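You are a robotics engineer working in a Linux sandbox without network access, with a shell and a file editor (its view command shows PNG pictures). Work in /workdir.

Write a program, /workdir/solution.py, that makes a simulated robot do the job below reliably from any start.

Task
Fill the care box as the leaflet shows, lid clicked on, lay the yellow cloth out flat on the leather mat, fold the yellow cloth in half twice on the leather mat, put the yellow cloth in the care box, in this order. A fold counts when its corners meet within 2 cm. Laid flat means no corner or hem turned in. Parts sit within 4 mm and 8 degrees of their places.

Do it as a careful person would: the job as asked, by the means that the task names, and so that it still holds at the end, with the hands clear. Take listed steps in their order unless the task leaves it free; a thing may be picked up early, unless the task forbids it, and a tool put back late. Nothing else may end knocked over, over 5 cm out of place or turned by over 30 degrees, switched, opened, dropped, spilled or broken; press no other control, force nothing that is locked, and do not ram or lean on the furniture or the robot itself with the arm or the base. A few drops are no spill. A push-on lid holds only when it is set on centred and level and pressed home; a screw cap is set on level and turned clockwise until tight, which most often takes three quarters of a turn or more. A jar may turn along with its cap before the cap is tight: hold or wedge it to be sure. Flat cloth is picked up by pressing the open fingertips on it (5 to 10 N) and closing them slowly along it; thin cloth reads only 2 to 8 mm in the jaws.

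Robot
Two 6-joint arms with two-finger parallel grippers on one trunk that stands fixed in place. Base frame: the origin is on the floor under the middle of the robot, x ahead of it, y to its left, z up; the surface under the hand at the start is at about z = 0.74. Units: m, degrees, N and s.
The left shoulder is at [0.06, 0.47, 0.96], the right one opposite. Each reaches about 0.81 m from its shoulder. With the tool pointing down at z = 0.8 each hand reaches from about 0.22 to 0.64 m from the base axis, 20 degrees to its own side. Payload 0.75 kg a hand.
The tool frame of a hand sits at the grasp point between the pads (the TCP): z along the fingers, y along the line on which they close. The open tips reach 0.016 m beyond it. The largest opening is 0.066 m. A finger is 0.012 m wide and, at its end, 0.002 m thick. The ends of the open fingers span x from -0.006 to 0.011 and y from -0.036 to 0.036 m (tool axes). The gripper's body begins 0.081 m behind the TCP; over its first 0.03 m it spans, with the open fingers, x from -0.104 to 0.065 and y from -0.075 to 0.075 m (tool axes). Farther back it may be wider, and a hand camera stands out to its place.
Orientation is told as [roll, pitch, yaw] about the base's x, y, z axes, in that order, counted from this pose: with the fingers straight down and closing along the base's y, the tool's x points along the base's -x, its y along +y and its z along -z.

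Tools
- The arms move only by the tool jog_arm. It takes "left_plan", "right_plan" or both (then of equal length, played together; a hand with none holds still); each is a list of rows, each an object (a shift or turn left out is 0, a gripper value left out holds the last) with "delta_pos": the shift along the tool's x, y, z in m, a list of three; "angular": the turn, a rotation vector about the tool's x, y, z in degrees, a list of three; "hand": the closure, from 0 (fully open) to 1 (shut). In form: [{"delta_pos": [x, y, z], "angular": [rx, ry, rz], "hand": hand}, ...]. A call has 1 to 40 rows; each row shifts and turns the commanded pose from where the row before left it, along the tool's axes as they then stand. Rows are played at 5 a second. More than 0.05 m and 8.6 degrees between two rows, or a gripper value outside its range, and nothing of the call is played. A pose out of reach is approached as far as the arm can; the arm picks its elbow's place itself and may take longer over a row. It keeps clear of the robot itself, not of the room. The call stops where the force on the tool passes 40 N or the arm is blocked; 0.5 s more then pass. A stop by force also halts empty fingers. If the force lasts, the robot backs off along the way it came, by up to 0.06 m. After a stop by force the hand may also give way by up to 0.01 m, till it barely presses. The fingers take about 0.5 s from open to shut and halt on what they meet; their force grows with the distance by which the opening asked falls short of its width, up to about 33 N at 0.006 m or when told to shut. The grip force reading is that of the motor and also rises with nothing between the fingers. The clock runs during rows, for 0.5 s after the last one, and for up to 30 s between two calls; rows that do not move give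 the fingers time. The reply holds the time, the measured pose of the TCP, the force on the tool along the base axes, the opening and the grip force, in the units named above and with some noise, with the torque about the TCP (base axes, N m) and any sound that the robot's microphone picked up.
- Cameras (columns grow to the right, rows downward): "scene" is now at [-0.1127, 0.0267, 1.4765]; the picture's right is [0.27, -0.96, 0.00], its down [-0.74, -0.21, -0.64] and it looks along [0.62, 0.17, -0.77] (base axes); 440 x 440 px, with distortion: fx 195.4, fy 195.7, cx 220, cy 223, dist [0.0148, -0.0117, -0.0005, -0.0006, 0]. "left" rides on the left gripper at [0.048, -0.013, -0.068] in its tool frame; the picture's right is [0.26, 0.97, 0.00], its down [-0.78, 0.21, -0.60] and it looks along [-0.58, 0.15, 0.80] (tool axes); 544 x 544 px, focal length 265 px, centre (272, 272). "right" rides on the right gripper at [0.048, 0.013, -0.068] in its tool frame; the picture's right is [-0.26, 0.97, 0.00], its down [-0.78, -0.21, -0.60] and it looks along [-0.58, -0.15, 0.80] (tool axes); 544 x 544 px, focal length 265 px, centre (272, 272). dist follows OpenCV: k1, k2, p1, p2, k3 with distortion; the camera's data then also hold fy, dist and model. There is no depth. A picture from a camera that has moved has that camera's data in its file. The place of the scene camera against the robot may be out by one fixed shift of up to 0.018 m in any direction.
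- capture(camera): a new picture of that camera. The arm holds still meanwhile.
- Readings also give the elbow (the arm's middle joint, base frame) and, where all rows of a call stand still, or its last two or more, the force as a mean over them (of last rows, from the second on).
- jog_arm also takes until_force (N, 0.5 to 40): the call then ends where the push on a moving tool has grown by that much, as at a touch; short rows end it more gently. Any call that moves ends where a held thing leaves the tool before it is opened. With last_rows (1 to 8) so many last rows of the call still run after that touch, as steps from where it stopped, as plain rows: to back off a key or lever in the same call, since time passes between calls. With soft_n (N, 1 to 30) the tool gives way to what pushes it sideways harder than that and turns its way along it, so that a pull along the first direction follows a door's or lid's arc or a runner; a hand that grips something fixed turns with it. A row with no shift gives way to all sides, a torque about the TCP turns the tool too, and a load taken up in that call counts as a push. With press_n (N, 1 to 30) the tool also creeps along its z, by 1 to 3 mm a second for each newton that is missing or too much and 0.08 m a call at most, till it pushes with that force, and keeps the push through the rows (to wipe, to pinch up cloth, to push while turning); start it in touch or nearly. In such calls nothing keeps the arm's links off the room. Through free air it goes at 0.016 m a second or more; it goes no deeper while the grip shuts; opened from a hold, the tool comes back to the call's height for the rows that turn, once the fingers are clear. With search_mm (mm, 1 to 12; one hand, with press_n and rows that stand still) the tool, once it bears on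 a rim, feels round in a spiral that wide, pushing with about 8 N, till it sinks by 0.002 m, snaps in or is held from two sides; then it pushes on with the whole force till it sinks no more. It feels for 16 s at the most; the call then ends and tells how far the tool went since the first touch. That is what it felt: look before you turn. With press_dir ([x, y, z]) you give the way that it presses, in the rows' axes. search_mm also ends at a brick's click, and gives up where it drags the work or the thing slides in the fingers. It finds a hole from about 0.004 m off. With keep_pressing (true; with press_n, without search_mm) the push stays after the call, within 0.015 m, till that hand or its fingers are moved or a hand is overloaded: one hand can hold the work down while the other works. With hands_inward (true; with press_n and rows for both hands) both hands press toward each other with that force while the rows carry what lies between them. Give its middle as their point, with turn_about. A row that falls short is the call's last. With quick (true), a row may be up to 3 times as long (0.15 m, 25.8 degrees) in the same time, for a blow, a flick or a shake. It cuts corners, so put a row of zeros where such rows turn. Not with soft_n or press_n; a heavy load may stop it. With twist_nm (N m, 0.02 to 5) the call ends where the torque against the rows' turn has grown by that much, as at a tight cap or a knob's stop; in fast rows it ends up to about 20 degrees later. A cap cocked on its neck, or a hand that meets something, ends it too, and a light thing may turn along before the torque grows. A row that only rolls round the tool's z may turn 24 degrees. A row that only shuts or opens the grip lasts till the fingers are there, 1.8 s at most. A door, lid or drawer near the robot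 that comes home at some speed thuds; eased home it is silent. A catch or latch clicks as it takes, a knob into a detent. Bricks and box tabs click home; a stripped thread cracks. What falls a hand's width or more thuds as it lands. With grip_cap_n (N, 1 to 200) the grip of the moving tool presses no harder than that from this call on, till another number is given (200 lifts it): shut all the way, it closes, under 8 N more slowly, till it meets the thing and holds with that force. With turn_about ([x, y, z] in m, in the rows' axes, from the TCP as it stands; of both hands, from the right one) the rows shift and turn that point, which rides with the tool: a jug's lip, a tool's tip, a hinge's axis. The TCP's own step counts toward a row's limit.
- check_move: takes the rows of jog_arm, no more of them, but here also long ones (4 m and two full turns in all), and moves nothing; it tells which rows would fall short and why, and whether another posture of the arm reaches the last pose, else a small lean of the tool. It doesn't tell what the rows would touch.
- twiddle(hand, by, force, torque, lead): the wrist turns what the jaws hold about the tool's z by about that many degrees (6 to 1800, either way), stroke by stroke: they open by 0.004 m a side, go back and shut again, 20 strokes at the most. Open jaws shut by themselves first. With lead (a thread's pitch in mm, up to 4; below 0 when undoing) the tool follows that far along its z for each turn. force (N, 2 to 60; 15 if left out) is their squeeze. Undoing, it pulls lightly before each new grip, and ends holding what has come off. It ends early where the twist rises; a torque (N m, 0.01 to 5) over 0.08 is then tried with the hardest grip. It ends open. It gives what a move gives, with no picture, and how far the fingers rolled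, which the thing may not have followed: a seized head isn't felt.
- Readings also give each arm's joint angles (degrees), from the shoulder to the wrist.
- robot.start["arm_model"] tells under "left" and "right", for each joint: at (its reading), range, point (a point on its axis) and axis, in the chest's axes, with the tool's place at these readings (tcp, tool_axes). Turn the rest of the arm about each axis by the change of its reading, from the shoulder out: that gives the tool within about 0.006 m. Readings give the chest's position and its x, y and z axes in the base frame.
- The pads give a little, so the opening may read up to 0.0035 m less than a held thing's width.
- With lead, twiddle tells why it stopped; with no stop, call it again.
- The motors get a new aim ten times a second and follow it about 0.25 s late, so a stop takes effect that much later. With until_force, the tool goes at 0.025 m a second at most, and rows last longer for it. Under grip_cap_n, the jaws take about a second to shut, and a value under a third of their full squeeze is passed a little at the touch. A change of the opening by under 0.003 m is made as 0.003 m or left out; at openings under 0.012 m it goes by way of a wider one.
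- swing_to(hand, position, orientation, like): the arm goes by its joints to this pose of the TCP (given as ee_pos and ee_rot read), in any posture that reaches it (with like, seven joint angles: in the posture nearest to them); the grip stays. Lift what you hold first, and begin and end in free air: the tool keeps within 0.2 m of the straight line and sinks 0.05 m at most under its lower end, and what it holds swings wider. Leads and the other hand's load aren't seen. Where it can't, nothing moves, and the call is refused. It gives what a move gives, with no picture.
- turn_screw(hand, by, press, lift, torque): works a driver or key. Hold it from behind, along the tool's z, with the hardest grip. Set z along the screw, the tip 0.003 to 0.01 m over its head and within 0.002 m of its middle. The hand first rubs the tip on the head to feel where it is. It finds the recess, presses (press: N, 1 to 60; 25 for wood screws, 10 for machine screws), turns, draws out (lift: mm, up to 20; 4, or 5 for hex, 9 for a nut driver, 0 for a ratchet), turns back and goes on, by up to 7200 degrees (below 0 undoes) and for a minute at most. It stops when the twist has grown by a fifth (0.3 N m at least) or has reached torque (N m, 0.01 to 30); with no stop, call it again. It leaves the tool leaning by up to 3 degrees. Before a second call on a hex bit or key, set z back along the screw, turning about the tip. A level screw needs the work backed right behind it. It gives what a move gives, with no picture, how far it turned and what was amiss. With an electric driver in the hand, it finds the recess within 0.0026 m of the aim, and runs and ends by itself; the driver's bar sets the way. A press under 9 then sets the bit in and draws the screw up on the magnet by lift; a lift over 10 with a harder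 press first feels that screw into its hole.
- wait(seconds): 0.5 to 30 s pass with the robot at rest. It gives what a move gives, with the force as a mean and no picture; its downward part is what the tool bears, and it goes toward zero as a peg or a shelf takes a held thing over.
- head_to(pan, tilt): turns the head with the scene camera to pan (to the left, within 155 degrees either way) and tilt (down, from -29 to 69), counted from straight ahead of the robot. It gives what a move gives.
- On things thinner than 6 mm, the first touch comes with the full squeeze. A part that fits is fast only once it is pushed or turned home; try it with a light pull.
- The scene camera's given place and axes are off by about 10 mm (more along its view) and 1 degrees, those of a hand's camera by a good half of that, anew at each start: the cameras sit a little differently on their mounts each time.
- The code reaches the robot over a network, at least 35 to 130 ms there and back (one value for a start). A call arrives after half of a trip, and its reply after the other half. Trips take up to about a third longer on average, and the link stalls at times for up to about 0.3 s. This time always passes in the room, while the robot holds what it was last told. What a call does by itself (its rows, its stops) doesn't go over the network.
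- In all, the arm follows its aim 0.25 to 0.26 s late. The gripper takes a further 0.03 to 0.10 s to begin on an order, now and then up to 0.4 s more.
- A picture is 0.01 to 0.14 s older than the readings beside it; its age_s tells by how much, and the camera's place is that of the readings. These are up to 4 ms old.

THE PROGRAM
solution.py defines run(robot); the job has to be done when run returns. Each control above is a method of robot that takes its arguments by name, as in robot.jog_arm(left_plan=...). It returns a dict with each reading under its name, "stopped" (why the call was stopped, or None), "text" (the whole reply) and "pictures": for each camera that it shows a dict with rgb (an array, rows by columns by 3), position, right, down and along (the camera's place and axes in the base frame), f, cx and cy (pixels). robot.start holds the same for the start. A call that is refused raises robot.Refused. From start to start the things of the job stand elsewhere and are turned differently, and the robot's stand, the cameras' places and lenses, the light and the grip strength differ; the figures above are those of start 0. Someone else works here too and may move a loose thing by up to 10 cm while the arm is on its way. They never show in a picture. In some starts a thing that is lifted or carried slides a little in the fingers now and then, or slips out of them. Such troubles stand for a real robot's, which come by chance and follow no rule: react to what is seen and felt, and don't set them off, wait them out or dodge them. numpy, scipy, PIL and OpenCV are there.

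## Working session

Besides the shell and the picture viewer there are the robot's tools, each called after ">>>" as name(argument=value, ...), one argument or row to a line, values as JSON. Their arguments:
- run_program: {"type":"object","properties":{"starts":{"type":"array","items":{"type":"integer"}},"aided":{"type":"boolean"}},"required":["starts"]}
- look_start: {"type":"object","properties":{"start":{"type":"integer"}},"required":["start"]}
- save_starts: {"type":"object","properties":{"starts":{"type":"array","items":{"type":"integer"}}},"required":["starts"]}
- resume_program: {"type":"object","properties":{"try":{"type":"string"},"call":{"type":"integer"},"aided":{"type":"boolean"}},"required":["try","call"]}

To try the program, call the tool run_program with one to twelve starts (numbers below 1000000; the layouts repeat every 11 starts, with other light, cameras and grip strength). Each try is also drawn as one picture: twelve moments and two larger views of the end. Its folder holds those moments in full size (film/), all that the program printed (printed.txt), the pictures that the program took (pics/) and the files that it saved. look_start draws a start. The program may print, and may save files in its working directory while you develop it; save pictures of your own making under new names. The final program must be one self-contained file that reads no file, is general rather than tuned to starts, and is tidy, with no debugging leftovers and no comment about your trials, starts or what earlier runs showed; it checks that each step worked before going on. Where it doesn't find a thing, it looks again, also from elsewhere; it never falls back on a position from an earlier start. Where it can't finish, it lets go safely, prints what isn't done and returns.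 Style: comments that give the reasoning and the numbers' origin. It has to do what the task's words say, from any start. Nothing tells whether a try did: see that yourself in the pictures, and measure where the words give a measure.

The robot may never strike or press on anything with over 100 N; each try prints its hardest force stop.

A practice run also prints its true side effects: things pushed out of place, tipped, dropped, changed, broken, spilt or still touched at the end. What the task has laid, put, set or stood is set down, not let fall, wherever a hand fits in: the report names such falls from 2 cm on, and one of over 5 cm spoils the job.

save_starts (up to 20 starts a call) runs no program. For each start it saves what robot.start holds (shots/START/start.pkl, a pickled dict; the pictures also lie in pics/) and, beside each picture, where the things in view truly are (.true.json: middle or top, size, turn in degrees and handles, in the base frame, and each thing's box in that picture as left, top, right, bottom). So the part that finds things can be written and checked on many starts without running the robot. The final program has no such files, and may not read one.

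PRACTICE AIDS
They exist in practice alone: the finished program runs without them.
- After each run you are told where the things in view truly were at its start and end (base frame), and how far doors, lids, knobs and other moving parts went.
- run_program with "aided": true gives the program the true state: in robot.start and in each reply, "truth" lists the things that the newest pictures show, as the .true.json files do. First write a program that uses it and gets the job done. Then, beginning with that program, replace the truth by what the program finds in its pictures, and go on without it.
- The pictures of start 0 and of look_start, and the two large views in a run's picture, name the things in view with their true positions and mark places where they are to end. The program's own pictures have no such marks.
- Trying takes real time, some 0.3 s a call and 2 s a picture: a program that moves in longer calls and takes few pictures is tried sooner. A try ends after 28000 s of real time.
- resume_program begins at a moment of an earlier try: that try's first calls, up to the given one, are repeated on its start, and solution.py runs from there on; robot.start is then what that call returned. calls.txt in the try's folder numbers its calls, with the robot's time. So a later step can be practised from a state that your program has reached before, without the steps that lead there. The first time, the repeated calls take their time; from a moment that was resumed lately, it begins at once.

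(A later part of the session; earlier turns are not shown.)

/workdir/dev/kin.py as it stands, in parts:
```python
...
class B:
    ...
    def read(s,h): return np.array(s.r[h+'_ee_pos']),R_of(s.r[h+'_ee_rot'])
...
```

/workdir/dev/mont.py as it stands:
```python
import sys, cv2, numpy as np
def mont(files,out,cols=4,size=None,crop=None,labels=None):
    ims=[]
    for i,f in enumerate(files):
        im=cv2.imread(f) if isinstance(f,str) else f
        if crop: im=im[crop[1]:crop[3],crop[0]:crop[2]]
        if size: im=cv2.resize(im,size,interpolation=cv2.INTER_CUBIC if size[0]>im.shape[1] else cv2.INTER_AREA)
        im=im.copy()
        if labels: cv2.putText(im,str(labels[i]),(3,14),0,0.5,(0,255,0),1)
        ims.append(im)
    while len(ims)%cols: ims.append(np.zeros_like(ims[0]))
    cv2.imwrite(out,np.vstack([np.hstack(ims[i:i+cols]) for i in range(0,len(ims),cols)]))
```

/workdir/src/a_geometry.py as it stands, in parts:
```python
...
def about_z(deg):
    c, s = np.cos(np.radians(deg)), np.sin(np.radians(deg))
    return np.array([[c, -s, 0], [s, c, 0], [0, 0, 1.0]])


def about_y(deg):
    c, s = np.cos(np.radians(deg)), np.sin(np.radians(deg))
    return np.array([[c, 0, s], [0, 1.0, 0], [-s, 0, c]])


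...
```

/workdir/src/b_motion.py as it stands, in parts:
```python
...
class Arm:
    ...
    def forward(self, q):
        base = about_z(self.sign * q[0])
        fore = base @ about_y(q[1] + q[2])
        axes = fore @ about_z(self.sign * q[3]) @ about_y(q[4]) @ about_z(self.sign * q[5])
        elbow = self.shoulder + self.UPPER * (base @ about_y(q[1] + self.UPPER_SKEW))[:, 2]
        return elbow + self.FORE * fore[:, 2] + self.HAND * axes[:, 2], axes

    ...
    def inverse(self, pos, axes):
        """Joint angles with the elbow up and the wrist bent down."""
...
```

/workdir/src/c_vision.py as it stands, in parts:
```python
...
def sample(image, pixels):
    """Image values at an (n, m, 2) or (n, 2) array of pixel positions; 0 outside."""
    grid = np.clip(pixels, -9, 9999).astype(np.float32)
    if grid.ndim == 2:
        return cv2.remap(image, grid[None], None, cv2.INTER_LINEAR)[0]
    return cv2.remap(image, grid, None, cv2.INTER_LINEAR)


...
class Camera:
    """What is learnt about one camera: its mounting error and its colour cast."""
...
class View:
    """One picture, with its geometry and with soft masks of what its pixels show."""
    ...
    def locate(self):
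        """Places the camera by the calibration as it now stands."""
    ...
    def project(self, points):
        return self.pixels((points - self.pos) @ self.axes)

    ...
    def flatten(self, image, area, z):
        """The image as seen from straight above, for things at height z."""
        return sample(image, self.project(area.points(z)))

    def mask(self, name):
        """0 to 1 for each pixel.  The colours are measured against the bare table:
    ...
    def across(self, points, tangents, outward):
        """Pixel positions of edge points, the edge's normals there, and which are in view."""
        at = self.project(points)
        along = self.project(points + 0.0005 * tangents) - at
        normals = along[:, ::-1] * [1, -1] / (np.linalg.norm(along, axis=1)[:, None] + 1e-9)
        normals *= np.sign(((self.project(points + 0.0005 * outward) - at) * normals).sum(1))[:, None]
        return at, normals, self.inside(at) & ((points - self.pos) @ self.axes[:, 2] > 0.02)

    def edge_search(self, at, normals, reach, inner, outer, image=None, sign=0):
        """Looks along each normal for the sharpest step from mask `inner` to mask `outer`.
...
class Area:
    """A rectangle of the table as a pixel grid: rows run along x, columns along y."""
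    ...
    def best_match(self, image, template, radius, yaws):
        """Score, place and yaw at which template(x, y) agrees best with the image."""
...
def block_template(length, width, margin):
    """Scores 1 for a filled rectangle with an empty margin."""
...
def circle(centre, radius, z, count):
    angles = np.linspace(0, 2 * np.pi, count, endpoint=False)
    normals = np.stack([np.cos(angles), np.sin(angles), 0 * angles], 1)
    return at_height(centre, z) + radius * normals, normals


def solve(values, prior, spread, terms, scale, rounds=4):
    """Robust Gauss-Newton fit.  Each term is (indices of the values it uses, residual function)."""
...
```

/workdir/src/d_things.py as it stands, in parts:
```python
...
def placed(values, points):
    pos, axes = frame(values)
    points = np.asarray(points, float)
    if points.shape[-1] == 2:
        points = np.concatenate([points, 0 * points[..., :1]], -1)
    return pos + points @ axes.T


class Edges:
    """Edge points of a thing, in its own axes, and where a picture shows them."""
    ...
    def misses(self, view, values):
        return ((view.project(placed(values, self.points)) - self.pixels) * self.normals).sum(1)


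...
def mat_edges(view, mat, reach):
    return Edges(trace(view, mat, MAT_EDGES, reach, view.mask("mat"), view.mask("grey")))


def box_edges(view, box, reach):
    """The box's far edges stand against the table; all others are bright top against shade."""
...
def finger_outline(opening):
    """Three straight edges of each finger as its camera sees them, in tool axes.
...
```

View /workdir/dev/m.png

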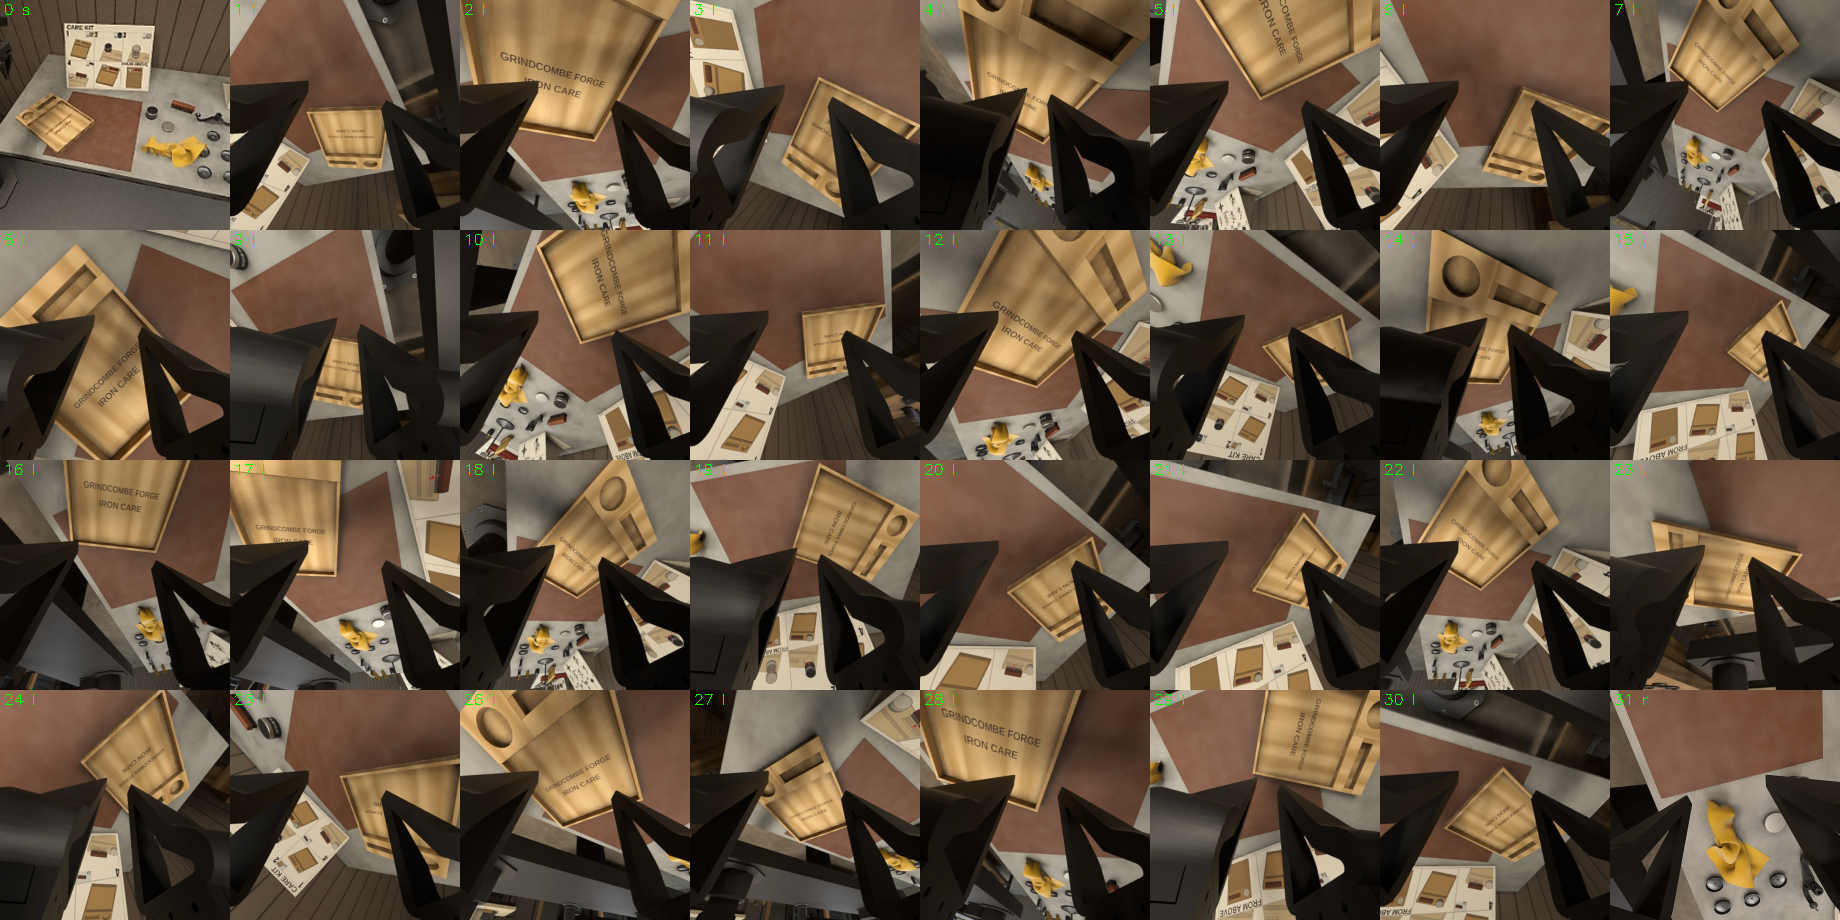

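```bash
cd /workdir; cat > src/e_survey.py <<'EOF'
# ----------------------------------------------------------------------------
# Calibration
# ----------------------------------------------------------------------------
TABLE_AREA = Area((0.22, -0.5), (0.72, 0.66), 0.004)


def learn_grey(views):
    """The bare table is the largest and the most colourless of what lies in the area."""
    rows = []
    for view in views:
        values = view.flatten(np.dstack(view.raw), TABLE_AREA, TABLE_Z).reshape(-1, 3)
        rows.append(values[values[:, 2] > 0])
    values = np.concatenate(rows)
    values = values[values[:, 2] > 0.55 * np.percentile(values[:, 2], 90)]
    tint = values[:, 0] + values[:, 1]
    views[0].camera.grey = np.median(values[tint < np.percentile(tint, 10) + 0.12], 0)


def rough_box(view):
    """The box by its outline; of its two ends, the one with the recesses has more shade."""
    area, z = TABLE_AREA, TABLE_Z + BOX_HEIGHT
    wood = view.flatten(view.mask("wood"), area, z - 0.005)
    score, place, yaw = area.best_match(wood, block_template(*BOX_SIZE, 0.025), 0.22, np.arange(0, 180, 3))
    if score < 0.5:
        return None
    light, contrast = view.mask("light"), []
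    for turn in (0, 180):
        points = placed([*place, z, yaw + turn], np.stack(np.meshgrid(
            np.linspace(-0.09, 0.09, 30), np.linspace(0.07, 0.13, 12)), -1))
        contrast.append(np.ptp(np.percentile(sample(light, view.project(points)), [4, 70])))
    return np.array([*place, z, yaw + 180 * np.argmax(contrast), 0, 0])


def rough_mat(view):
    area = TABLE_AREA
    seen = view.flatten(view.mask("mat") - view.mask("grey"), area, TABLE_Z)
    score, place, yaw = area.best_match(seen, block_template(*MAT_SIZE, 0.03), 0.3, np.arange(-30, 31, 2))
    return np.array([*place, TABLE_Z + MAT_THICK, yaw]) if score > 0.5 else None


def finger_view(views):
    """The fingers are all that stays dark through the pictures of one hand."""
    picture = dict(views[0].picture, rgb=np.max([v.rgb for v in views], 0))
    return View(picture, views[0].camera)


def finger_pixels(view, error, points):
    pos, axes = view.camera.mount
    return view.pixels((points - pos - error[3:]) @ (rot(error[:3]) @ axes))


def rough_mount(view):
    """Shifts the hand camera until the fingers' outline lies on their dark shapes."""
    points, _, outward = finger_outline(MAX_OPEN)
    dark = cv2.GaussianBlur(view.mask("dark"), (0, 0), 3)

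    def fit(shift):
        error = np.r_[0, 0, 0, shift]
        return (sample(dark, finger_pixels(view, error, points - 0.002 * outward))
                - sample(dark, finger_pixels(view, error, points + 0.002 * outward))).sum()
    steps = np.arange(-0.016, 0.0161, 0.002)
    return max((np.array([x, y, z]) for x in steps for y in steps for z in steps[::2]), key=fit)


def finger_edges(view, reach):
    points, tangents, outward = (part @ view.tool[1].T for part in finger_outline(MAX_OPEN))
    at, normals, seen = view.across(points + view.tool[0], tangents, outward)
    pixels, strength = view.edge_search(at, normals, reach, view.mask("dark"), 1 - view.mask("dark"))
    seen &= strength > 0
    return Edges((finger_outline(MAX_OPEN)[0][seen], pixels[seen], normals[seen]))


def calibrate(arms, cameras, views, mat, box, dbg=None):
    """Fits the joint offsets and camera mountings to the edges of mat, box and fingers."""
    slots = {"left": range(0, 12), "right": range(12, 24), "scene": range(24, 30)}
    on_mat, on_box = range(30, 34), range(34, 40)
    hand_spread = [2.0] * 6 + [0.01] * 3 + [0.006] * 3
    spread = np.array(2 * hand_spread + [0.02] * 3 + [0.015] * 3
                      + [0.05, 0.05, 0.002, 5] + [0.05, 0.05, 0.003, 10, 1, 1]) / 2
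    prior = np.r_[np.zeros(30), mat, box]
    values = prior.copy()
    fingers = {h: finger_view(views[h]) for h in HANDS}
    for hand in HANDS:
        values[slots[hand][9:]] = rough_mount(fingers[hand])

    def apply(values, name):
        cameras[name].error = values[slots[name][-6:]]
        if name in arms:
            arms[name].offsets = values[slots[name][:6]]

    def picture_term(name, view, reach):
        view.locate()
        found = (mat_edges(view, values[on_mat], reach), on_mat), (box_edges(view, values[on_box], reach), on_box)

        def residual(values):
            apply(values, name)
            view.locate()
            return 0.3 * np.concatenate([edges.misses(view, values[at]) for edges, at in found])
        view.found = found
        return [*slots[name], *on_mat, *on_box], residual

    def finger_term(hand, reach):
        view = fingers[hand]
        view.locate()
        edges = finger_edges(view, min(reach, 8))
        return slots[hand][6:], lambda values: (
            (finger_pixels(view, values[slots[hand][6:]], edges.points) - edges.pixels) * edges.normals).sum(1)

    for reach in (40, 25, 14, 8, 5, 3):
        for name in cameras:
            apply(values, name)
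        terms = [picture_term(name, view, reach if name in arms else min(reach, 8))
                 for name in cameras for view in views[name]]
        terms += [finger_term(hand, reach) for hand in HANDS]
        values = solve(values, prior, spread, terms, 0.06 * reach + 0.1, rounds=3)
        if dbg: dbg(reach, values, terms)
    for name in cameras:
        apply(values, name)
    return values[on_mat], values[on_box]
EOF
cat > dev/lib.py <<'EOF'
import sys,pickle,time,glob
for f in sorted(glob.glob('/workdir/src/[a-y]_*.py')): exec(compile(open(f).read(),f,'exec'))
np.set_printoptions(precision=3,suppress=True,linewidth=200)
sys.path.insert(0,'/workdir/dev')
from mont import mont
def load(run): return pickle.load(open(glob.glob(f'/workdir/runs/{run}/data.pkl')[0],'rb'))
def T(truth,name): return [o for o in truth if o['name']==name][0]
def rd(st,h): return np.array(st[h+'_ee_pos']),Rotation.from_euler('xyz',st[h+'_ee_rot'],degrees=True).as_matrix()@FINGERS_DOWN
def setup(d):
    st=d['start']; arms={h:Arm(h,st) for h in HANDS}
    cams={h:Camera(st['pictures'][h],arms[h],rd(st,h)) for h in HANDS}; cams['scene']=Camera(st['pictures']['scene'])
    return arms,cams
def draw(view,pts=(),scale=2,cols=((0,255,0),(0,0,255),(255,0,0),(255,255,0))):
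    im=cv2.resize(np.clip(view.rgb[...,::-1],0,255).astype(np.uint8),None,fx=scale,fy=scale,interpolation=cv2.INTER_CUBIC)
    for P,c in zip(pts,cols):
        for p in np.reshape(P,(-1,2)):
            if np.all(abs(p)<2000): cv2.circle(im,tuple(np.round(((p+0.5)*scale-0.5)*16).astype(int)),int(12*scale**0.5),c,-1,cv2.LINE_AA,4)
    return im
EOF
cat > dev/t_cal.py <<'EOF'
from lib import *
def go(run,nl=30,nr=24,verbose=True):
    d=load(run); arms,cams=setup(d); P=d['pics']
    views={'scene':[View(P[0],cams['scene'])],'left':[View(p,cams['left']) for p in P if p['cam']=='left'][:nl],'right':[View(p,cams['right']) for p in P if p['cam']=='right'][:nr]}
    for n in views: learn_grey(views[n])
    t=time.time(); box=rough_box(views['scene'][0]); mat=rough_mat(views['scene'][0])
    tb=T(P[0]['truth'],'care box'); tb2=T(P[-1]['truth'],'care box')
    print(run,'grey',[c.grey for c in cams.values()]); print('rough',mat,box,'truth',tb['centre'],tb['yaw'] if 'yaw' in tb else tb,tb2['centre'])
    import lib
    fv=lib.finger_view
    lib.finger_view=lambda vs:fv([v for v in vs if v.picture['state'][v.camera.arm.side+'_width']>0.065])
    def dbg(reach,v,terms):
        r=[t[1](v) for t in terms]
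        if verbose: print(reach,'n',sum(map(len,r)),'med',np.median(abs(np.concatenate(r[:-2])))/0.3,'fing',[(len(x),np.median(abs(x)).round(2)) for x in r[-2:]],round(time.time()-t,1))
    mat,box=calibrate(arms,cams,views,mat,box,dbg)
    lib.finger_view=fv
    print(mat,box)
    for h in HANDS: print(h,arms[h].offsets,np.degrees(cams[h].error[:3]),cams[h].error[3:]*1000)
    return d,arms,cams,views,mat,box
if __name__=='__main__':
    d,arms,cams,views,mat,box=go(sys.argv[1])
    ims=[]
    for v in views['scene']+views['left'][:5]+views['right'][:2]:
        v.locate(); ims.append(draw(v,[np.r_[v.project(placed(mat,MAT_EDGES[0])),v.project(placed(box,BOX_EDGES[0])),v.project(placed(box,RECESS_EDGES[0]))],np.r_[v.found[0][0].pixels,v.found[1][0].pixels]],1))
    mont(ims,'/workdir/dev/m.png',4,(480,480))
EOF
cd dev; python3 t_cal.py 010_start0
```

```text
010_start0 grey [array([  0.047,   0.105, 138.864], dtype=float32), array([  0.065,   0.098, 138.369], dtype=float32), array([  0.058,   0.115, 147.891], dtype=float32)]
rough [0.444 0.184 0.742 0.   ] [  0.42    0.372   0.762 333.      0.      0.   ] truth [0.435, 0.39, 0.753] -28.0 [0.435, 0.39, 0.753]
40 n 5394 med 0.5130206495498711 fing [(52, np.float64(0.14)), (50, np.float64(0.18))] 2.1
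25 n 5672 med 0.40094287622496555 fing [(52, np.float64(0.19)), (46, np.float64(0.18))] 3.1
14 n 5651 med 0.41190638472424246 fing [(52, np.float64(0.17)), (46, np.float64(0.14))] 3.9
8 n 10102 med 0.3876335128869099 fing [(52, np.float64(0.14)), (46, np.float64(0.2))] 4.7
5 n 10010 med 0.37999866205065574 fing [(52, np.float64(0.18)), (43, np.float64(0.18))] 5.5
3 n 9896 med 0.3622589822894392 fing [(52, np.float64(0.17)), (43, np.float64(0.18))] 6.3
[0.45  0.193 0.742 0.001] [  0.431   0.389   0.763 332.     -0.615   0.007]
left [-0.072  0.211 -0.203  0.513  0.976 -2.782] [0.321 0.067 0.125] [-2.483 -0.205 -2.013]
right [-0.761 -0.109  0.21   2.605  0.28   2.004] [-0.649  0.001  0.247] [ 1.153 -1.822  1.188]
```

View /workdir/dev/m.png

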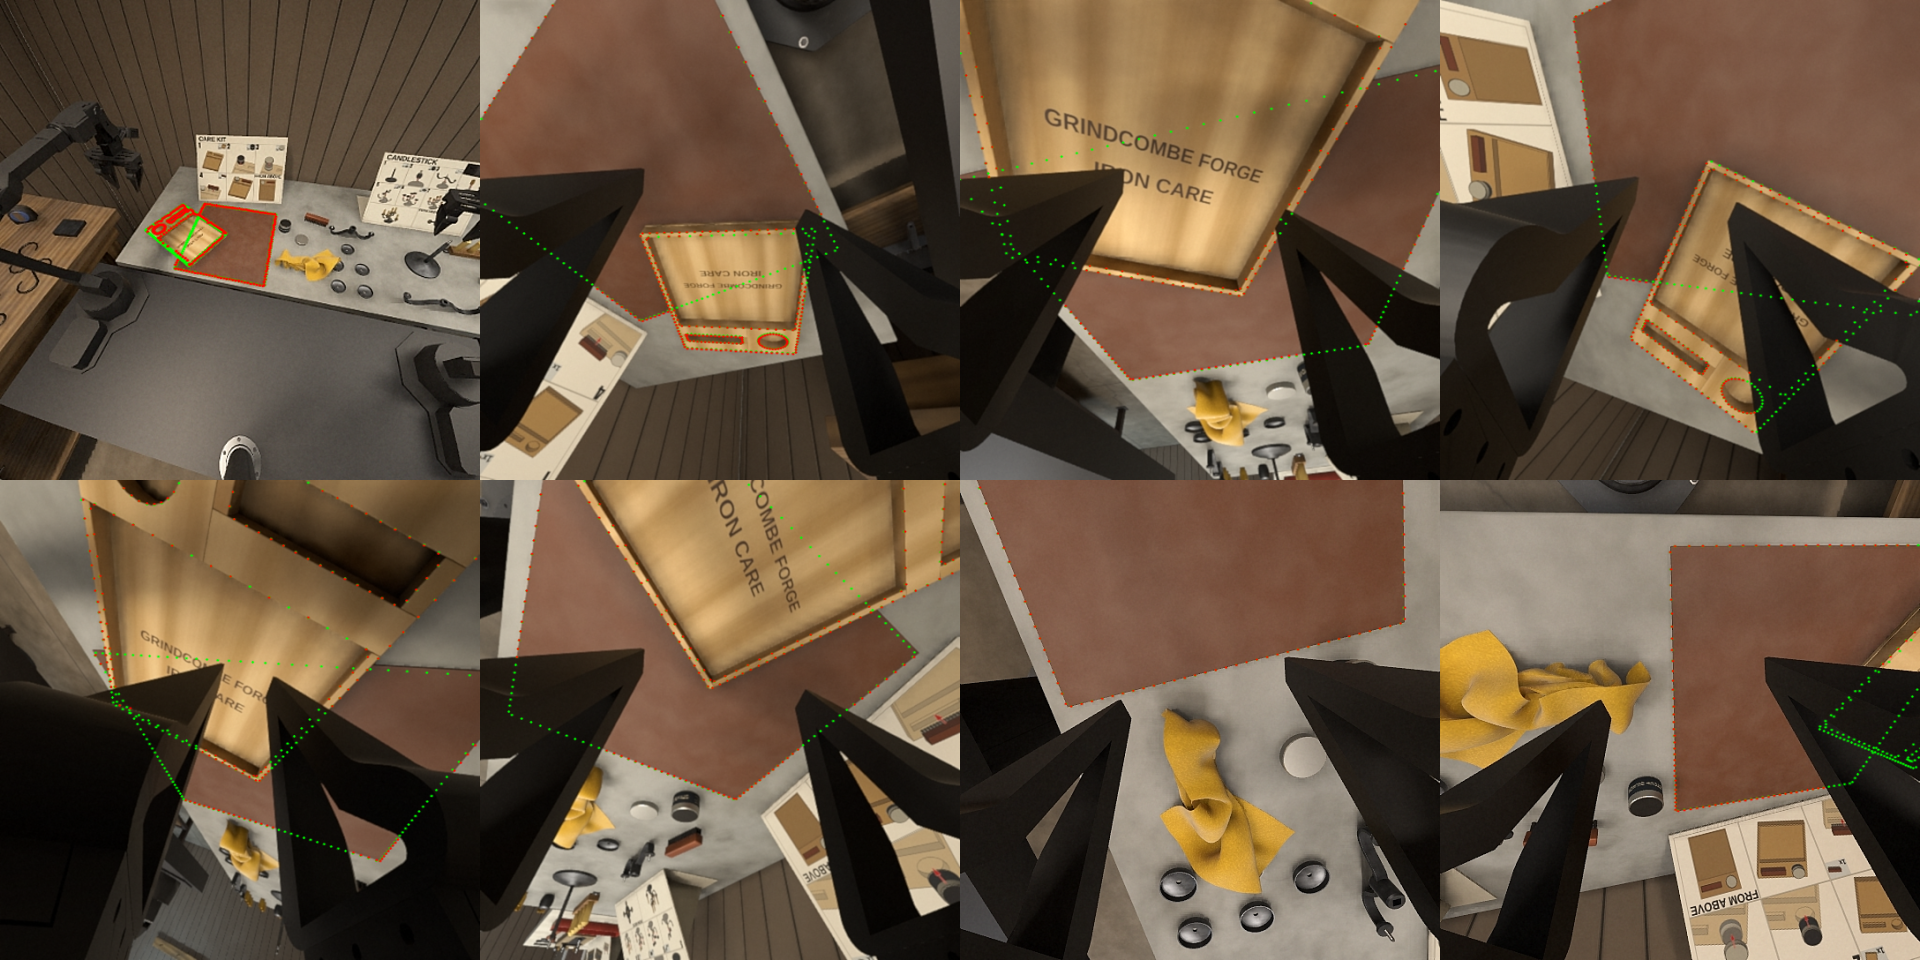

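```bash
cd /workdir/dev; for s in 5 7 8 10 13; do python3 t_cal.py 010_start$s | grep -v -E '^(40|25|14|8|5) '; done
```

```text
010_start5 grey [array([ -0.006,   0.053, 147.591], dtype=float32), array([  0.094,   0.118, 172.254], dtype=float32), array([  0.082,   0.101, 155.51 ], dtype=float32)]
rough [0.452 0.188 0.742 0.   ] [  0.464   0.4     0.762 351.      0.      0.   ] truth [0.471, 0.415, 0.753] -11.0 [0.471, 0.415, 0.753]
3 n 10328 med 0.29522752997721696 fing [(22, np.float64(1.32)), (10, np.float64(0.37))] 6.6
[0.457 0.197 0.742 0.554] [  0.473   0.418   0.761 349.67   -0.587   0.131]
left [-0.046  0.267 -0.025 -1.045 -0.286 -1.034] [0.495 0.107 0.115] [0.413 3.996 5.214]
right [ 1.443  0.731 -0.484 -2.364 -2.671  0.866] [-0.083 -0.465  0.102] [ 4.438 -1.902 -3.593]
010_start7 grey [array([  0.006,   0.077, 135.938], dtype=float32), array([  0.035,   0.117, 153.434], dtype=float32), array([  0.013,   0.089, 160.558], dtype=float32)]
rough [ 0.472  0.196  0.742 -2.   ] [  0.468   0.416   0.762 240.      0.      0.   ] truth [0.454, 0.416, 0.753] 59.0 [0.454, 0.416, 0.753]
3 n 7551 med 0.3941537110746424 fing [(21, np.float64(0.91)), (11, np.float64(0.22))] 5.8
[0.463 0.195 0.742 0.045] [  0.463   0.417   0.761 238.849  -0.823   0.221]
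left [ 1.184  0.39  -0.095 -3.349 -2.493 -3.141] [-0.268 -0.315  0.279] [ 5.158 -3.265  0.169]
right [ 0.497  0.802 -0.934 -0.6   -2.05   1.986] [ 0.61  -0.401  0.175] [-1.36  -2.279  4.11 ]
010_start8 grey [array([  0.052,   0.126, 158.252], dtype=float32), array([  0.059,   0.139, 140.215], dtype=float32), array([  0.036,   0.099, 155.773], dtype=float32)]
rough [ 0.452  0.216  0.742 -2.   ] [  0.52    0.408   0.762 351.      0.      0.   ] truth [0.537, 0.444, 0.753] -9.0 [0.537, 0.444, 0.753]
3 n 9949 med 0.3641433540641725 fing [(21, np.float64(1.76)), (38, np.float64(4.53))] 5.5
[0.453 0.249 0.742 0.635] [  0.532   0.45    0.761 351.494  -0.676   0.099]
left [-0.397  0.25  -0.198 -0.84   1.724  0.508] [ 0.435 -0.136  0.028] [ 7.796 -8.385 -4.688]
right [ 0.356  0.139 -0.803  1.421 -0.747  3.114] [-0.279 -0.227  0.131] [ 7.898  4.468 -3.656]
010_start10 grey [array([  0.011,   0.022, 129.614], dtype=float32), array([ -0.002,   0.021, 135.598], dtype=float32), array([  0.02 ,   0.048, 148.985], dtype=float32)]
rough [0.44  0.176 0.742 0.   ] [  0.472   0.396   0.762 237.      0.      0.   ] truth [0.491, 0.42, 0.753] -123.0 [0.491, 0.42, 0.753]
3 n 10752 med 0.34581646784749626 fing [(34, np.float64(2.86)), (36, np.float64(2.58))] 5.9
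[0.455 0.193 0.742 0.15 ] [  0.49    0.419   0.762 236.7    -0.691   0.018]
left [-0.669 -0.274  0.583  1.655 -0.648 -0.68 ] [-0.018  0.116  0.143] [  6.299  -1.065 -10.724]
right [ 0.288  0.424 -0.238 -0.116 -1.048  1.027] [0.605 0.004 0.117] [-0.272  1.058  4.535]
010_start13 grey [array([  0.044,   0.068, 146.109], dtype=float32), array([  0.058,   0.094, 155.544], dtype=float32), array([ -0.012,   0.043, 150.996], dtype=float32)]
rough [0.468 0.204 0.742 0.   ] [ 0.464  0.388  0.762 84.     0.     0.   ] truth [0.457, 0.382, 0.753] 84.0 [0.457, 0.382, 0.753]
3 n 10229 med 0.34167279207460877 fing [(52, np.float64(0.23)), (49, np.float64(0.11))] 5.7
[ 0.46   0.19   0.741 -0.264] [ 0.465  0.379  0.761 83.805 -0.974  0.382]
left [ 0.175  0.334 -0.073  0.539 -2.823  1.621] [0.119 1.004 0.245] [-3.019 -2.604 -8.868]
right [ 0.095  0.495 -0.162 -0.99  -1.964  0.933] [0.065 0.012 0.16 ] [ 2.83  -1.457 -2.147]
```

```bash
cd /workdir/dev; cat > t_f.py <<'EOF'
from lib import *
ims=[]
for s in (5,7,8,10):
    d=load(f'010_start{s}'); arms,cams=setup(d)
    for h in HANDS:
        vs=[View(p,cams[h]) for p in d['pics'] if p['cam']==h and p['state'][h+'_width']>0.065][:8]; learn_grey(vs)
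        st=np.array([v.rgb for v in vs])
        ims.append(np.vstack([np.clip(st.max(0)*1.3,0,255)[150:450,:,::-1],np.clip(np.median(st,0)*1.3,0,255)[150:450,:,::-1]]).astype(np.uint8))
        print([round(v.picture['state'][h+'_width'],4) for v in vs])
mont(ims,'m.png',4,(435,480))
EOF
python3 t_f.py
```

```text
[0.0659, 0.0659, 0.0659, 0.0659, 0.0659, 0.0659, 0.0659, 0.0659]
[0.0659, 0.0659, 0.0659, 0.0659, 0.0659, 0.0659, 0.0659, 0.0659]
[0.0659, 0.0659, 0.0659, 0.0659, 0.0659, 0.0659, 0.0659, 0.0659]
[0.0659, 0.0659, 0.0659, 0.0659, 0.0659, 0.0659, 0.0659, 0.0659]
[0.0661, 0.0661, 0.0658, 0.0658, 0.0658, 0.0658, 0.0658, 0.0658]
[0.0661, 0.0661, 0.0661, 0.0661, 0.0661, 0.0661, 0.0661, 0.0661]
[0.066, 0.066, 0.0659, 0.0659, 0.0659, 0.066, 0.066, 0.066]
[0.066, 0.066, 0.0656, 0.0656, 0.0656, 0.066, 0.066, 0.066]
```

View /workdir/dev/m.png

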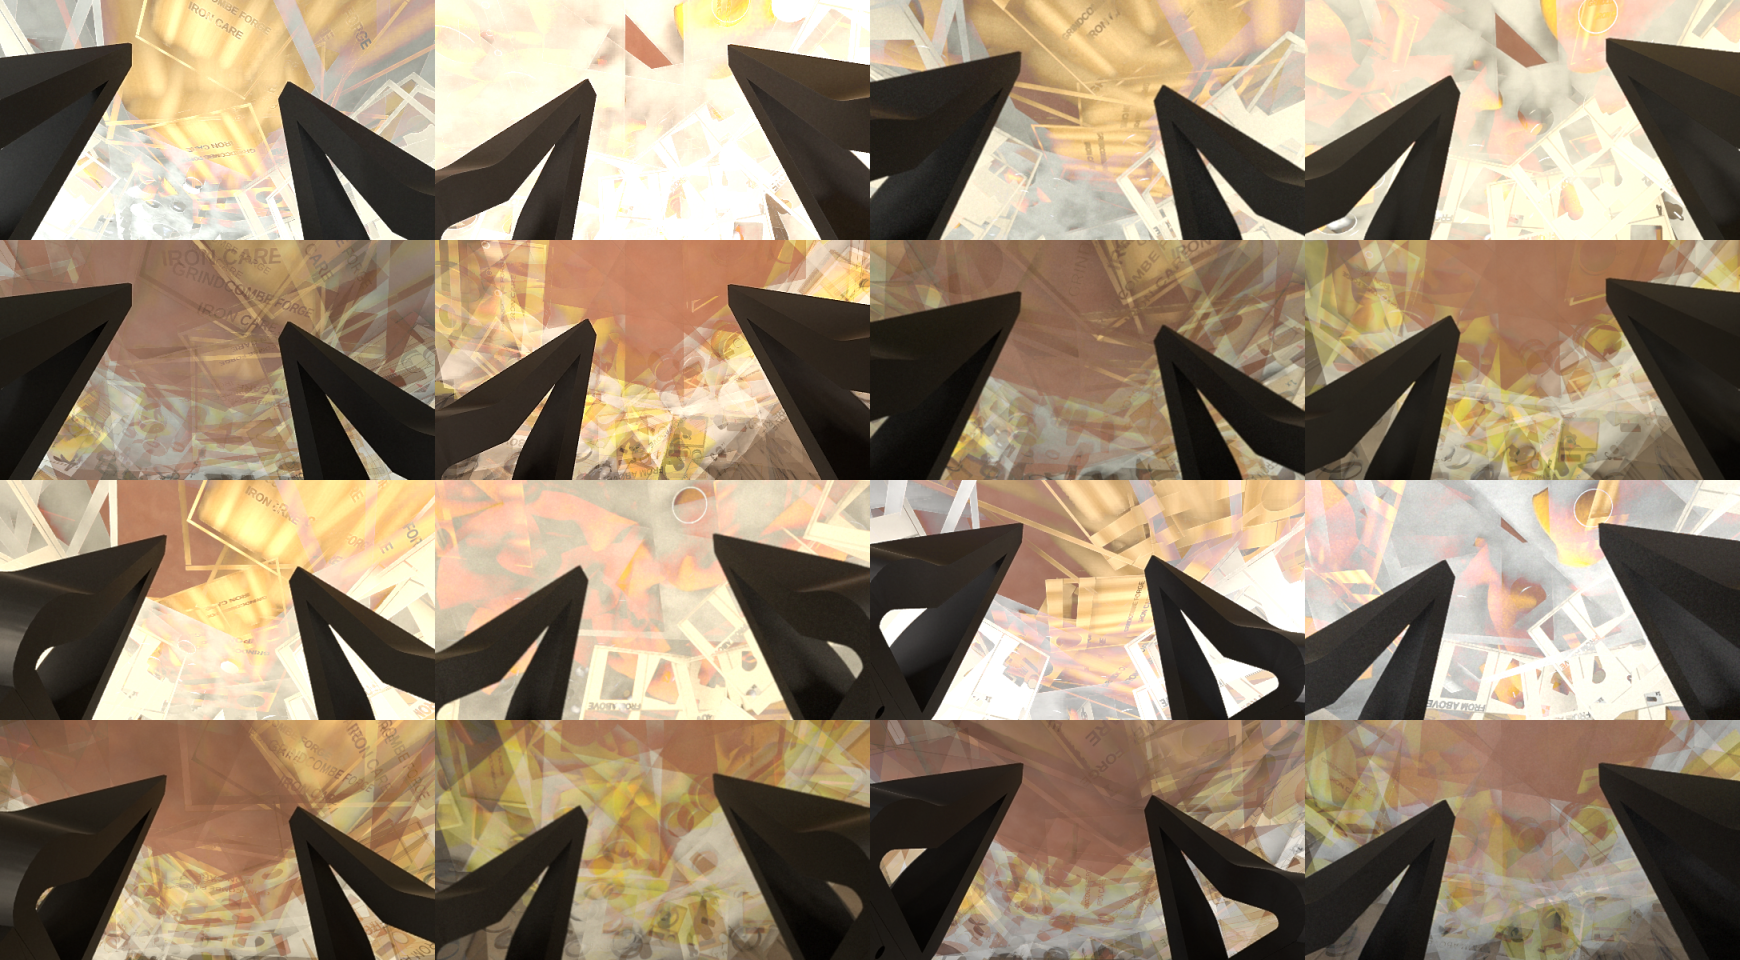

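```bash
cd /workdir/dev; cat > t_cal2.py <<'EOF'
from lib import *
import lib
def fingerfit(view):
    cam=view.camera; e=np.r_[0,0,0,rough_mount(view)]; sp=np.array([0.01]*3+[0.006]*3)/0.3
    for reach in (10,6,3,3):
        cam.error=e; view.locate(); ed=finger_edges(view,reach)
        f=lambda v:((finger_pixels(view,v,ed.points)-ed.pixels)*ed.normals).sum(1)
        e=solve(e,np.zeros(6),sp,[(range(6),f)],0.2*reach)
    return e,ed,f(e)
def grav(arm,q):
    base=about_z(arm.sign*q[0]); fore=base@about_y(q[1]+q[2]); a4=fore@about_z(arm.sign*q[3]); a5=a4@about_y(q[4]); ax=a5@about_z(arm.sign*q[5])
    S=arm.shoulder; E=S+arm.UPPER*(base@about_y(q[1]+arm.UPPER_SKEW))[:,2]; W=E+0.3*fore[:,2]
    ms=[(0.8,(S+E)/2+0.3*(E-S)/2),(0.75,(E+W)/2),(0.8,W+0.09*ax[:,2]+0.008*ax[:,0])]
    J=[(S,UP,0),(S,base[:,1],0),(E,base[:,1],1),(E,arm.sign*fore[:,2],2),(W,a4[:,1],2),(W,arm.sign*ax[:,2],2)]
    return np.array([sum(np.cross(c-p,[0,0,-9.81*m])@a for m,c in ms[k:]) for p,a,k in J])
if __name__=='__main__':
  out={}
  for run in ['010_start%d'%s for s in (0,5,7,8,10,13)]:
    d=load(run); arms,cams=setup(d); P=d['pics']
    views={'scene':[View(P[0],cams['scene'])],'left':[View(p,cams['left']) for p in P if p['cam']=='left'],'right':[View(p,cams['right']) for p in P if p['cam']=='right']}
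    for n in views: learn_grey(views[n])
    box=rough_box(views['scene'][0]); mat=rough_mat(views['scene'][0])
    fv=lib.finger_view; F={}
    for h in HANDS:
        v=fv([v for v in views[h] if v.picture['state'][h+'_width']>0.065][:8]); e,ed,r=fingerfit(v); F[h]=(e,ed)
        print(run,h,'finger',np.degrees(e[:3]),e[3:]*1000,len(r),np.median(abs(r)).round(2))
    fe=lib.finger_edges; lib.finger_edges=lambda v,r:Edges((np.zeros((0,3)),np.zeros((0,2)),np.zeros((0,2))))
    mat,box=calibrate(arms,cams,views,mat,box); lib.finger_edges=fe
    for h in HANDS: print('      ',h,'kin   ',np.degrees(cams[h].error[:3]),cams[h].error[3:]*1000,'diff',(F[h][0]-cams[h].error)[3:]*1000)
    out[run]=dict(mat=mat,box=box,truth=P[0]['truth'],off={h:arms[h].offsets for h in HANDS},err={h:cams[h].error for h in cams},mount={h:cams[h].mount for h in HANDS},
      F={h:(F[h][0],F[h][1].points,F[h][1].pixels,F[h][1].normals) for h in HANDS},
      V=[dict(h=h,told=v.told,f=v.picture['f'],st=v.picture['state'],E=[(e.points,e.pixels,e.normals) for e,_ in v.found]) for h in HANDS for v in views[h]])
  pickle.dump(out,open('cal_edges.pkl','wb'))
EOF
python3 t_cal2.py
```

```text
010_start0 left finger [ 0.164 -0.07   0.067] [-2.48  -0.403 -1.583] 52 0.09
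010_start0 right finger [-0.411  0.001  0.556] [ 1.152 -1.168  1.258] 52 0.11
       left kin    [0.265 0.036 0.227] [-2.213 -0.488 -1.872] diff [-0.268  0.085  0.289]
       right kin    [-0.669  0.103  0.182] [ 0.32  -2.059  1.302] diff [ 0.832  0.891 -0.044]
010_start5 left finger [0.308 0.186 0.114] [2.118 3.972 5.345] 52 0.08
010_start5 right finger [-0.086 -0.203  0.126] [ 6.89  -1.75  -3.474] 52 0.11
       left kin    [0.489 0.11  0.059] [0.36  3.891 5.223] diff [1.758 0.08  0.122]
       right kin    [-0.113 -0.453  0.095] [ 4.396 -2.19  -3.89 ] diff [2.494 0.439 0.415]
010_start7 left finger [-0.262  0.034  0.271] [ 7.362 -3.476 -0.234] 52 0.11
010_start7 right finger [ 0.704 -0.147 -0.228] [ 1.034 -2.4    4.108] 52 0.06
       left kin    [-0.212 -0.311  0.271] [ 5.067 -2.865  0.181] diff [ 2.295 -0.611 -0.415]
       right kin    [ 0.588 -0.388  0.177] [-1.402 -2.404  3.635] diff [2.436 0.004 0.473]
010_start8 left finger [0.441 0.159 0.344] [10.151 -7.98  -6.276] 52 0.07
010_start8 right finger [-0.211  0.292 -0.223] [ 9.601  3.646 -5.221] 52 0.18
       left kin    [ 0.463 -0.137  0.006] [ 7.786 -8.211 -4.677] diff [ 2.364  0.231 -1.599]
       right kin    [-0.305 -0.144  0.23 ] [ 7.269  4.487 -4.817] diff [ 2.332 -0.841 -0.404]
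010_start10 left finger [-0.213  0.311 -0.12 ] [  7.194  -0.228 -11.935] 52 0.07
010_start10 right finger [ 0.463  0.305 -0.156] [0.993 1.5   4.404] 47 0.09
       left kin    [-0.013  0.14   0.055] [  6.103  -1.203 -11.131] diff [ 1.091  0.974 -0.803]
       right kin    [0.526 0.058 0.079] [-0.625  0.341  4.157] diff [1.619 1.158 0.247]
010_start13 left finger [-0.081  0.695  0.349] [-2.742 -2.83  -8.54 ] 52 0.09
010_start13 right finger [-0.047  0.265  0.333] [ 2.474 -1.362 -2.663] 52 0.07
       left kin    [ 0.158  0.95  -0.077] [-2.714 -2.564 -8.576] diff [-0.028 -0.266  0.037]
       right kin    [ 0.029 -0.003  0.1  ] [ 2.91  -1.882 -1.552] diff [-0.436  0.519 -1.111]
```

```bash
cd /workdir/dev; cat > t_cal3.py <<'EOF'
from lib import *
from t_cal2 import grav
D=pickle.load(open('cal_edges.pkl','rb')); st0=load('010_start0')['start']
def fit(run,h,extra):
    o=D[run]; arm=Arm(h,st0); V=[v for v in o['V'] if v['h']==h]; m=o['mount'][h]
    for v in V: v['q']=arm.inverse(*v['told']); v['g']=grav(arm,v['q'])
    gm=np.mean([v['g'] for v in V],0)
    tb=T(o['truth'],'care box')
    x0=np.r_[o['off'][h],o['err'][h],o['mat'],o['box'],np.zeros(30)]
    sp=np.r_[[2]*6,[.01]*3,[.006]*3,.05,.05,.0003,5,.05,.05,.003,10,1,1,np.zeros(30)+1e-7]
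    if 'g' in extra: sp[22:28]=2
    if 's' in extra: sp[28:34]=1
    if 'k' in extra: sp[34:40]=0.02
    if 'l' in extra: sp[40:42]=0.004; sp[42:44]=0.003
    if 'f' in extra: sp[44]=0.01; sp[45:47]=2;sp[47]=0.02
    if 'm' in extra: sp[48:52]=0.01
    def res(x):
        out=[]
        for v in V:
            by=x[:6]+x[22:28]*v['g']+x[28:34]*np.tanh(v['g']/0.05)+x[34:40]*v['q']
            arm.UPPER=Arm.UPPER; arm.FORE=Arm.FORE; p0,a0=arm.forward(v['q']); arm.UPPER+=x[40]; arm.FORE+=x[41]; p1,a1=arm.forward(v['q']+by)
            Rb=rot([x[42],x[43],0]); p1=arm.shoulder+Rb@(p1-arm.shoulder); a1=Rb@a1
            p=v['told'][0]+p1-p0; a=a1@a0.T@v['told'][1]
            c=p+a@(m[0]+x[9:12]); R=a@rot(x[6:9])@m[1]
            for (pts,px,n),val,sc in zip(v['E'],(x[12:16],x[16:22]),(x[48:50],x[50:52])):
                q=(placed(val,pts*np.r_[1+sc,1])-c)@R; u=q[:,:2]/q[:,2:]; u=u*(1+x[47]*(u*u).sum(1))[:,None]
                out.append(((u*v['f']*(1+x[44])+271.5+x[45:47]-px)*n).sum(1))
        return np.concatenate(out)
    used=[i for i in range(len(sp)) if sp[i]>1e-6]; pr=np.r_[np.zeros(12),o['mat'][:2],0.742,o['mat'][3],o['box'],np.zeros(30)]
    x=solve(x0,pr,sp,[(used,res)],0.6,rounds=5); r=res(x)
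    return x,np.median(abs(r)),o['F'][h][0]
if __name__=='__main__':
  for run in D:
    for h in HANDS:
        print(run,h,end=' ')
        for ex in sys.argv[1:]:
            x,m,F=fit(run,h,ex); print(ex,round(m,3),end=' | ')
        print('diff',((F-x[6:12])[3:]*1000).round(1),'mat',x[12:14],'g',x[22:28].round(2),'s',x[28:34].round(2) if 's' in ex else '',x[34:][x[34:]!=0])
EOF
python3 t_cal3.py - g s k l f m gs
```

```text
010_start0 left - 0.32 | g 0.322 | s 0.321 | k 0.303 | l 0.291 | f 0.322 | m 0.248 | gs 0.322 | diff [-0.2  0.3  0.1] mat [0.45  0.194] g [ 0.    0.    0.03 -0.06  0.02 -0.21] s [ 0.    0.02 -0.05  0.01  0.   -0.06] []
010_start0 right - 0.265 | g 0.251 | s 0.268 | k 0.236 | l 0.206 | f 0.267 | m 0.187 | gs 0.252 | diff [0.7 1.1 1.8] mat [0.445 0.196] g [ 0.    0.    0.14 -0.23 -0.65  0.21] s [ 0.   -0.   -0.04 -0.01  0.08  0.04] []
010_start5 left - 0.266 | g 0.264 | s 0.263 | k 0.256 | l 0.25 | f 0.253 | m 0.182 | gs 0.261 | diff [ 1.6 -0.1  0.5] mat [0.456 0.197] g [ 0.   -0.01  0.05 -0.66 -0.13 -0.69] s [ 0.    0.07 -0.03  0.05 -0.    0.04] []
010_start5 right - 0.277 | g 0.259 | s 0.27 | k 0.254 | l 0.261 | f 0.269 | m 0.189 | gs 0.255 | diff [2.1 0.4 1.9] mat [0.465 0.19 ] g [ 0.    0.    0.1   0.05 -0.4  -0.05] s [ 0.    0.15 -0.14 -0.01  0.13  0.07] []
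010_start7 left - 0.348 | g 0.34 | s 0.342 | k 0.321 | l 0.34 | f 0.341 | m 0.258 | gs 0.334 | diff [ 1.8 -0.8  0.5] mat [0.465 0.202] g [ 0.    0.    0.04 -0.72 -0.25 -0.14] s [ 0.    0.08 -0.03  0.05 -0.01  0.06] []
010_start7 right - 0.311 | g 0.292 | s 0.312 | k 0.261 | l 0.245 | f 0.305 | m 0.263 | gs 0.289 | diff [ 1.9 -0.1  1.5] mat [0.465 0.191] g [ 0.   -0.01  0.13 -0.11 -0.45  0.12] s [ 0.    0.16 -0.24  0.    0.08  0.11] []
010_start8 left - 0.286 | g 0.29 | s 0.284 | k 0.281 | l 0.284 | f 0.281 | m 0.21 | gs 0.283 | diff [ 2.2  0.1 -0.8] mat [0.45  0.247] g [ 0.    0.01  0.    0.3  -0.02 -0.48] s [ 0.    0.05 -0.03 -0.03  0.01  0.06] []
010_start8 right - 0.363 | g 0.349 | s 0.36 | k 0.352 | l 0.304 | f 0.349 | m 0.321 | gs 0.347 | diff [ 1.7 -0.9  1.9] mat [0.454 0.245] g [ 0.   -0.    0.07  0.12 -0.44 -0.02] s [ 0.    0.07 -0.21 -0.03  0.05  0.03] []
010_start10 left - 0.284 | g 0.282 | s 0.282 | k 0.282 | l 0.261 | f 0.281 | m 0.205 | gs 0.281 | diff [ 1.   1.2 -0.1] mat [0.452 0.191] g [ 0.    0.    0.04 -0.18 -0.1  -0.05] s [ 0.   -0.03  0.08  0.03 -0.   -0.02] []
010_start10 right - 0.336 | g 0.31 | s 0.331 | k 0.299 | l 0.271 | f 0.329 | m 0.273 | gs 0.307 | diff [1.4 1.1 1.4] mat [0.456 0.191] g [ 0.    0.    0.14 -0.2  -0.48  0.11] s [ 0.    0.08 -0.12 -0.01  0.09  0.09] []
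010_start13 left - 0.281 | g 0.277 | s 0.277 | k 0.269 | l 0.267 | f 0.273 | m 0.21 | gs 0.278 | diff [-0.  -0.1  1.3] mat [0.461 0.192] g [ 0.   -0.01  0.02  0.18 -0.37 -0.57] s [ 0.    0.1  -0.03 -0.04  0.02  0.1 ] []
010_start13 right - 0.312 | g 0.286 | s 0.31 | k 0.283 | l 0.256 | f 0.311 | m 0.247 | gs 0.28 | diff [-0.7  0.5  1.3] mat [0.46  0.188] g [ 0.    0.    0.12 -0.25 -0.47  0.22] s [ 0.    0.09 -0.08 -0.    0.06  0.09] []
```

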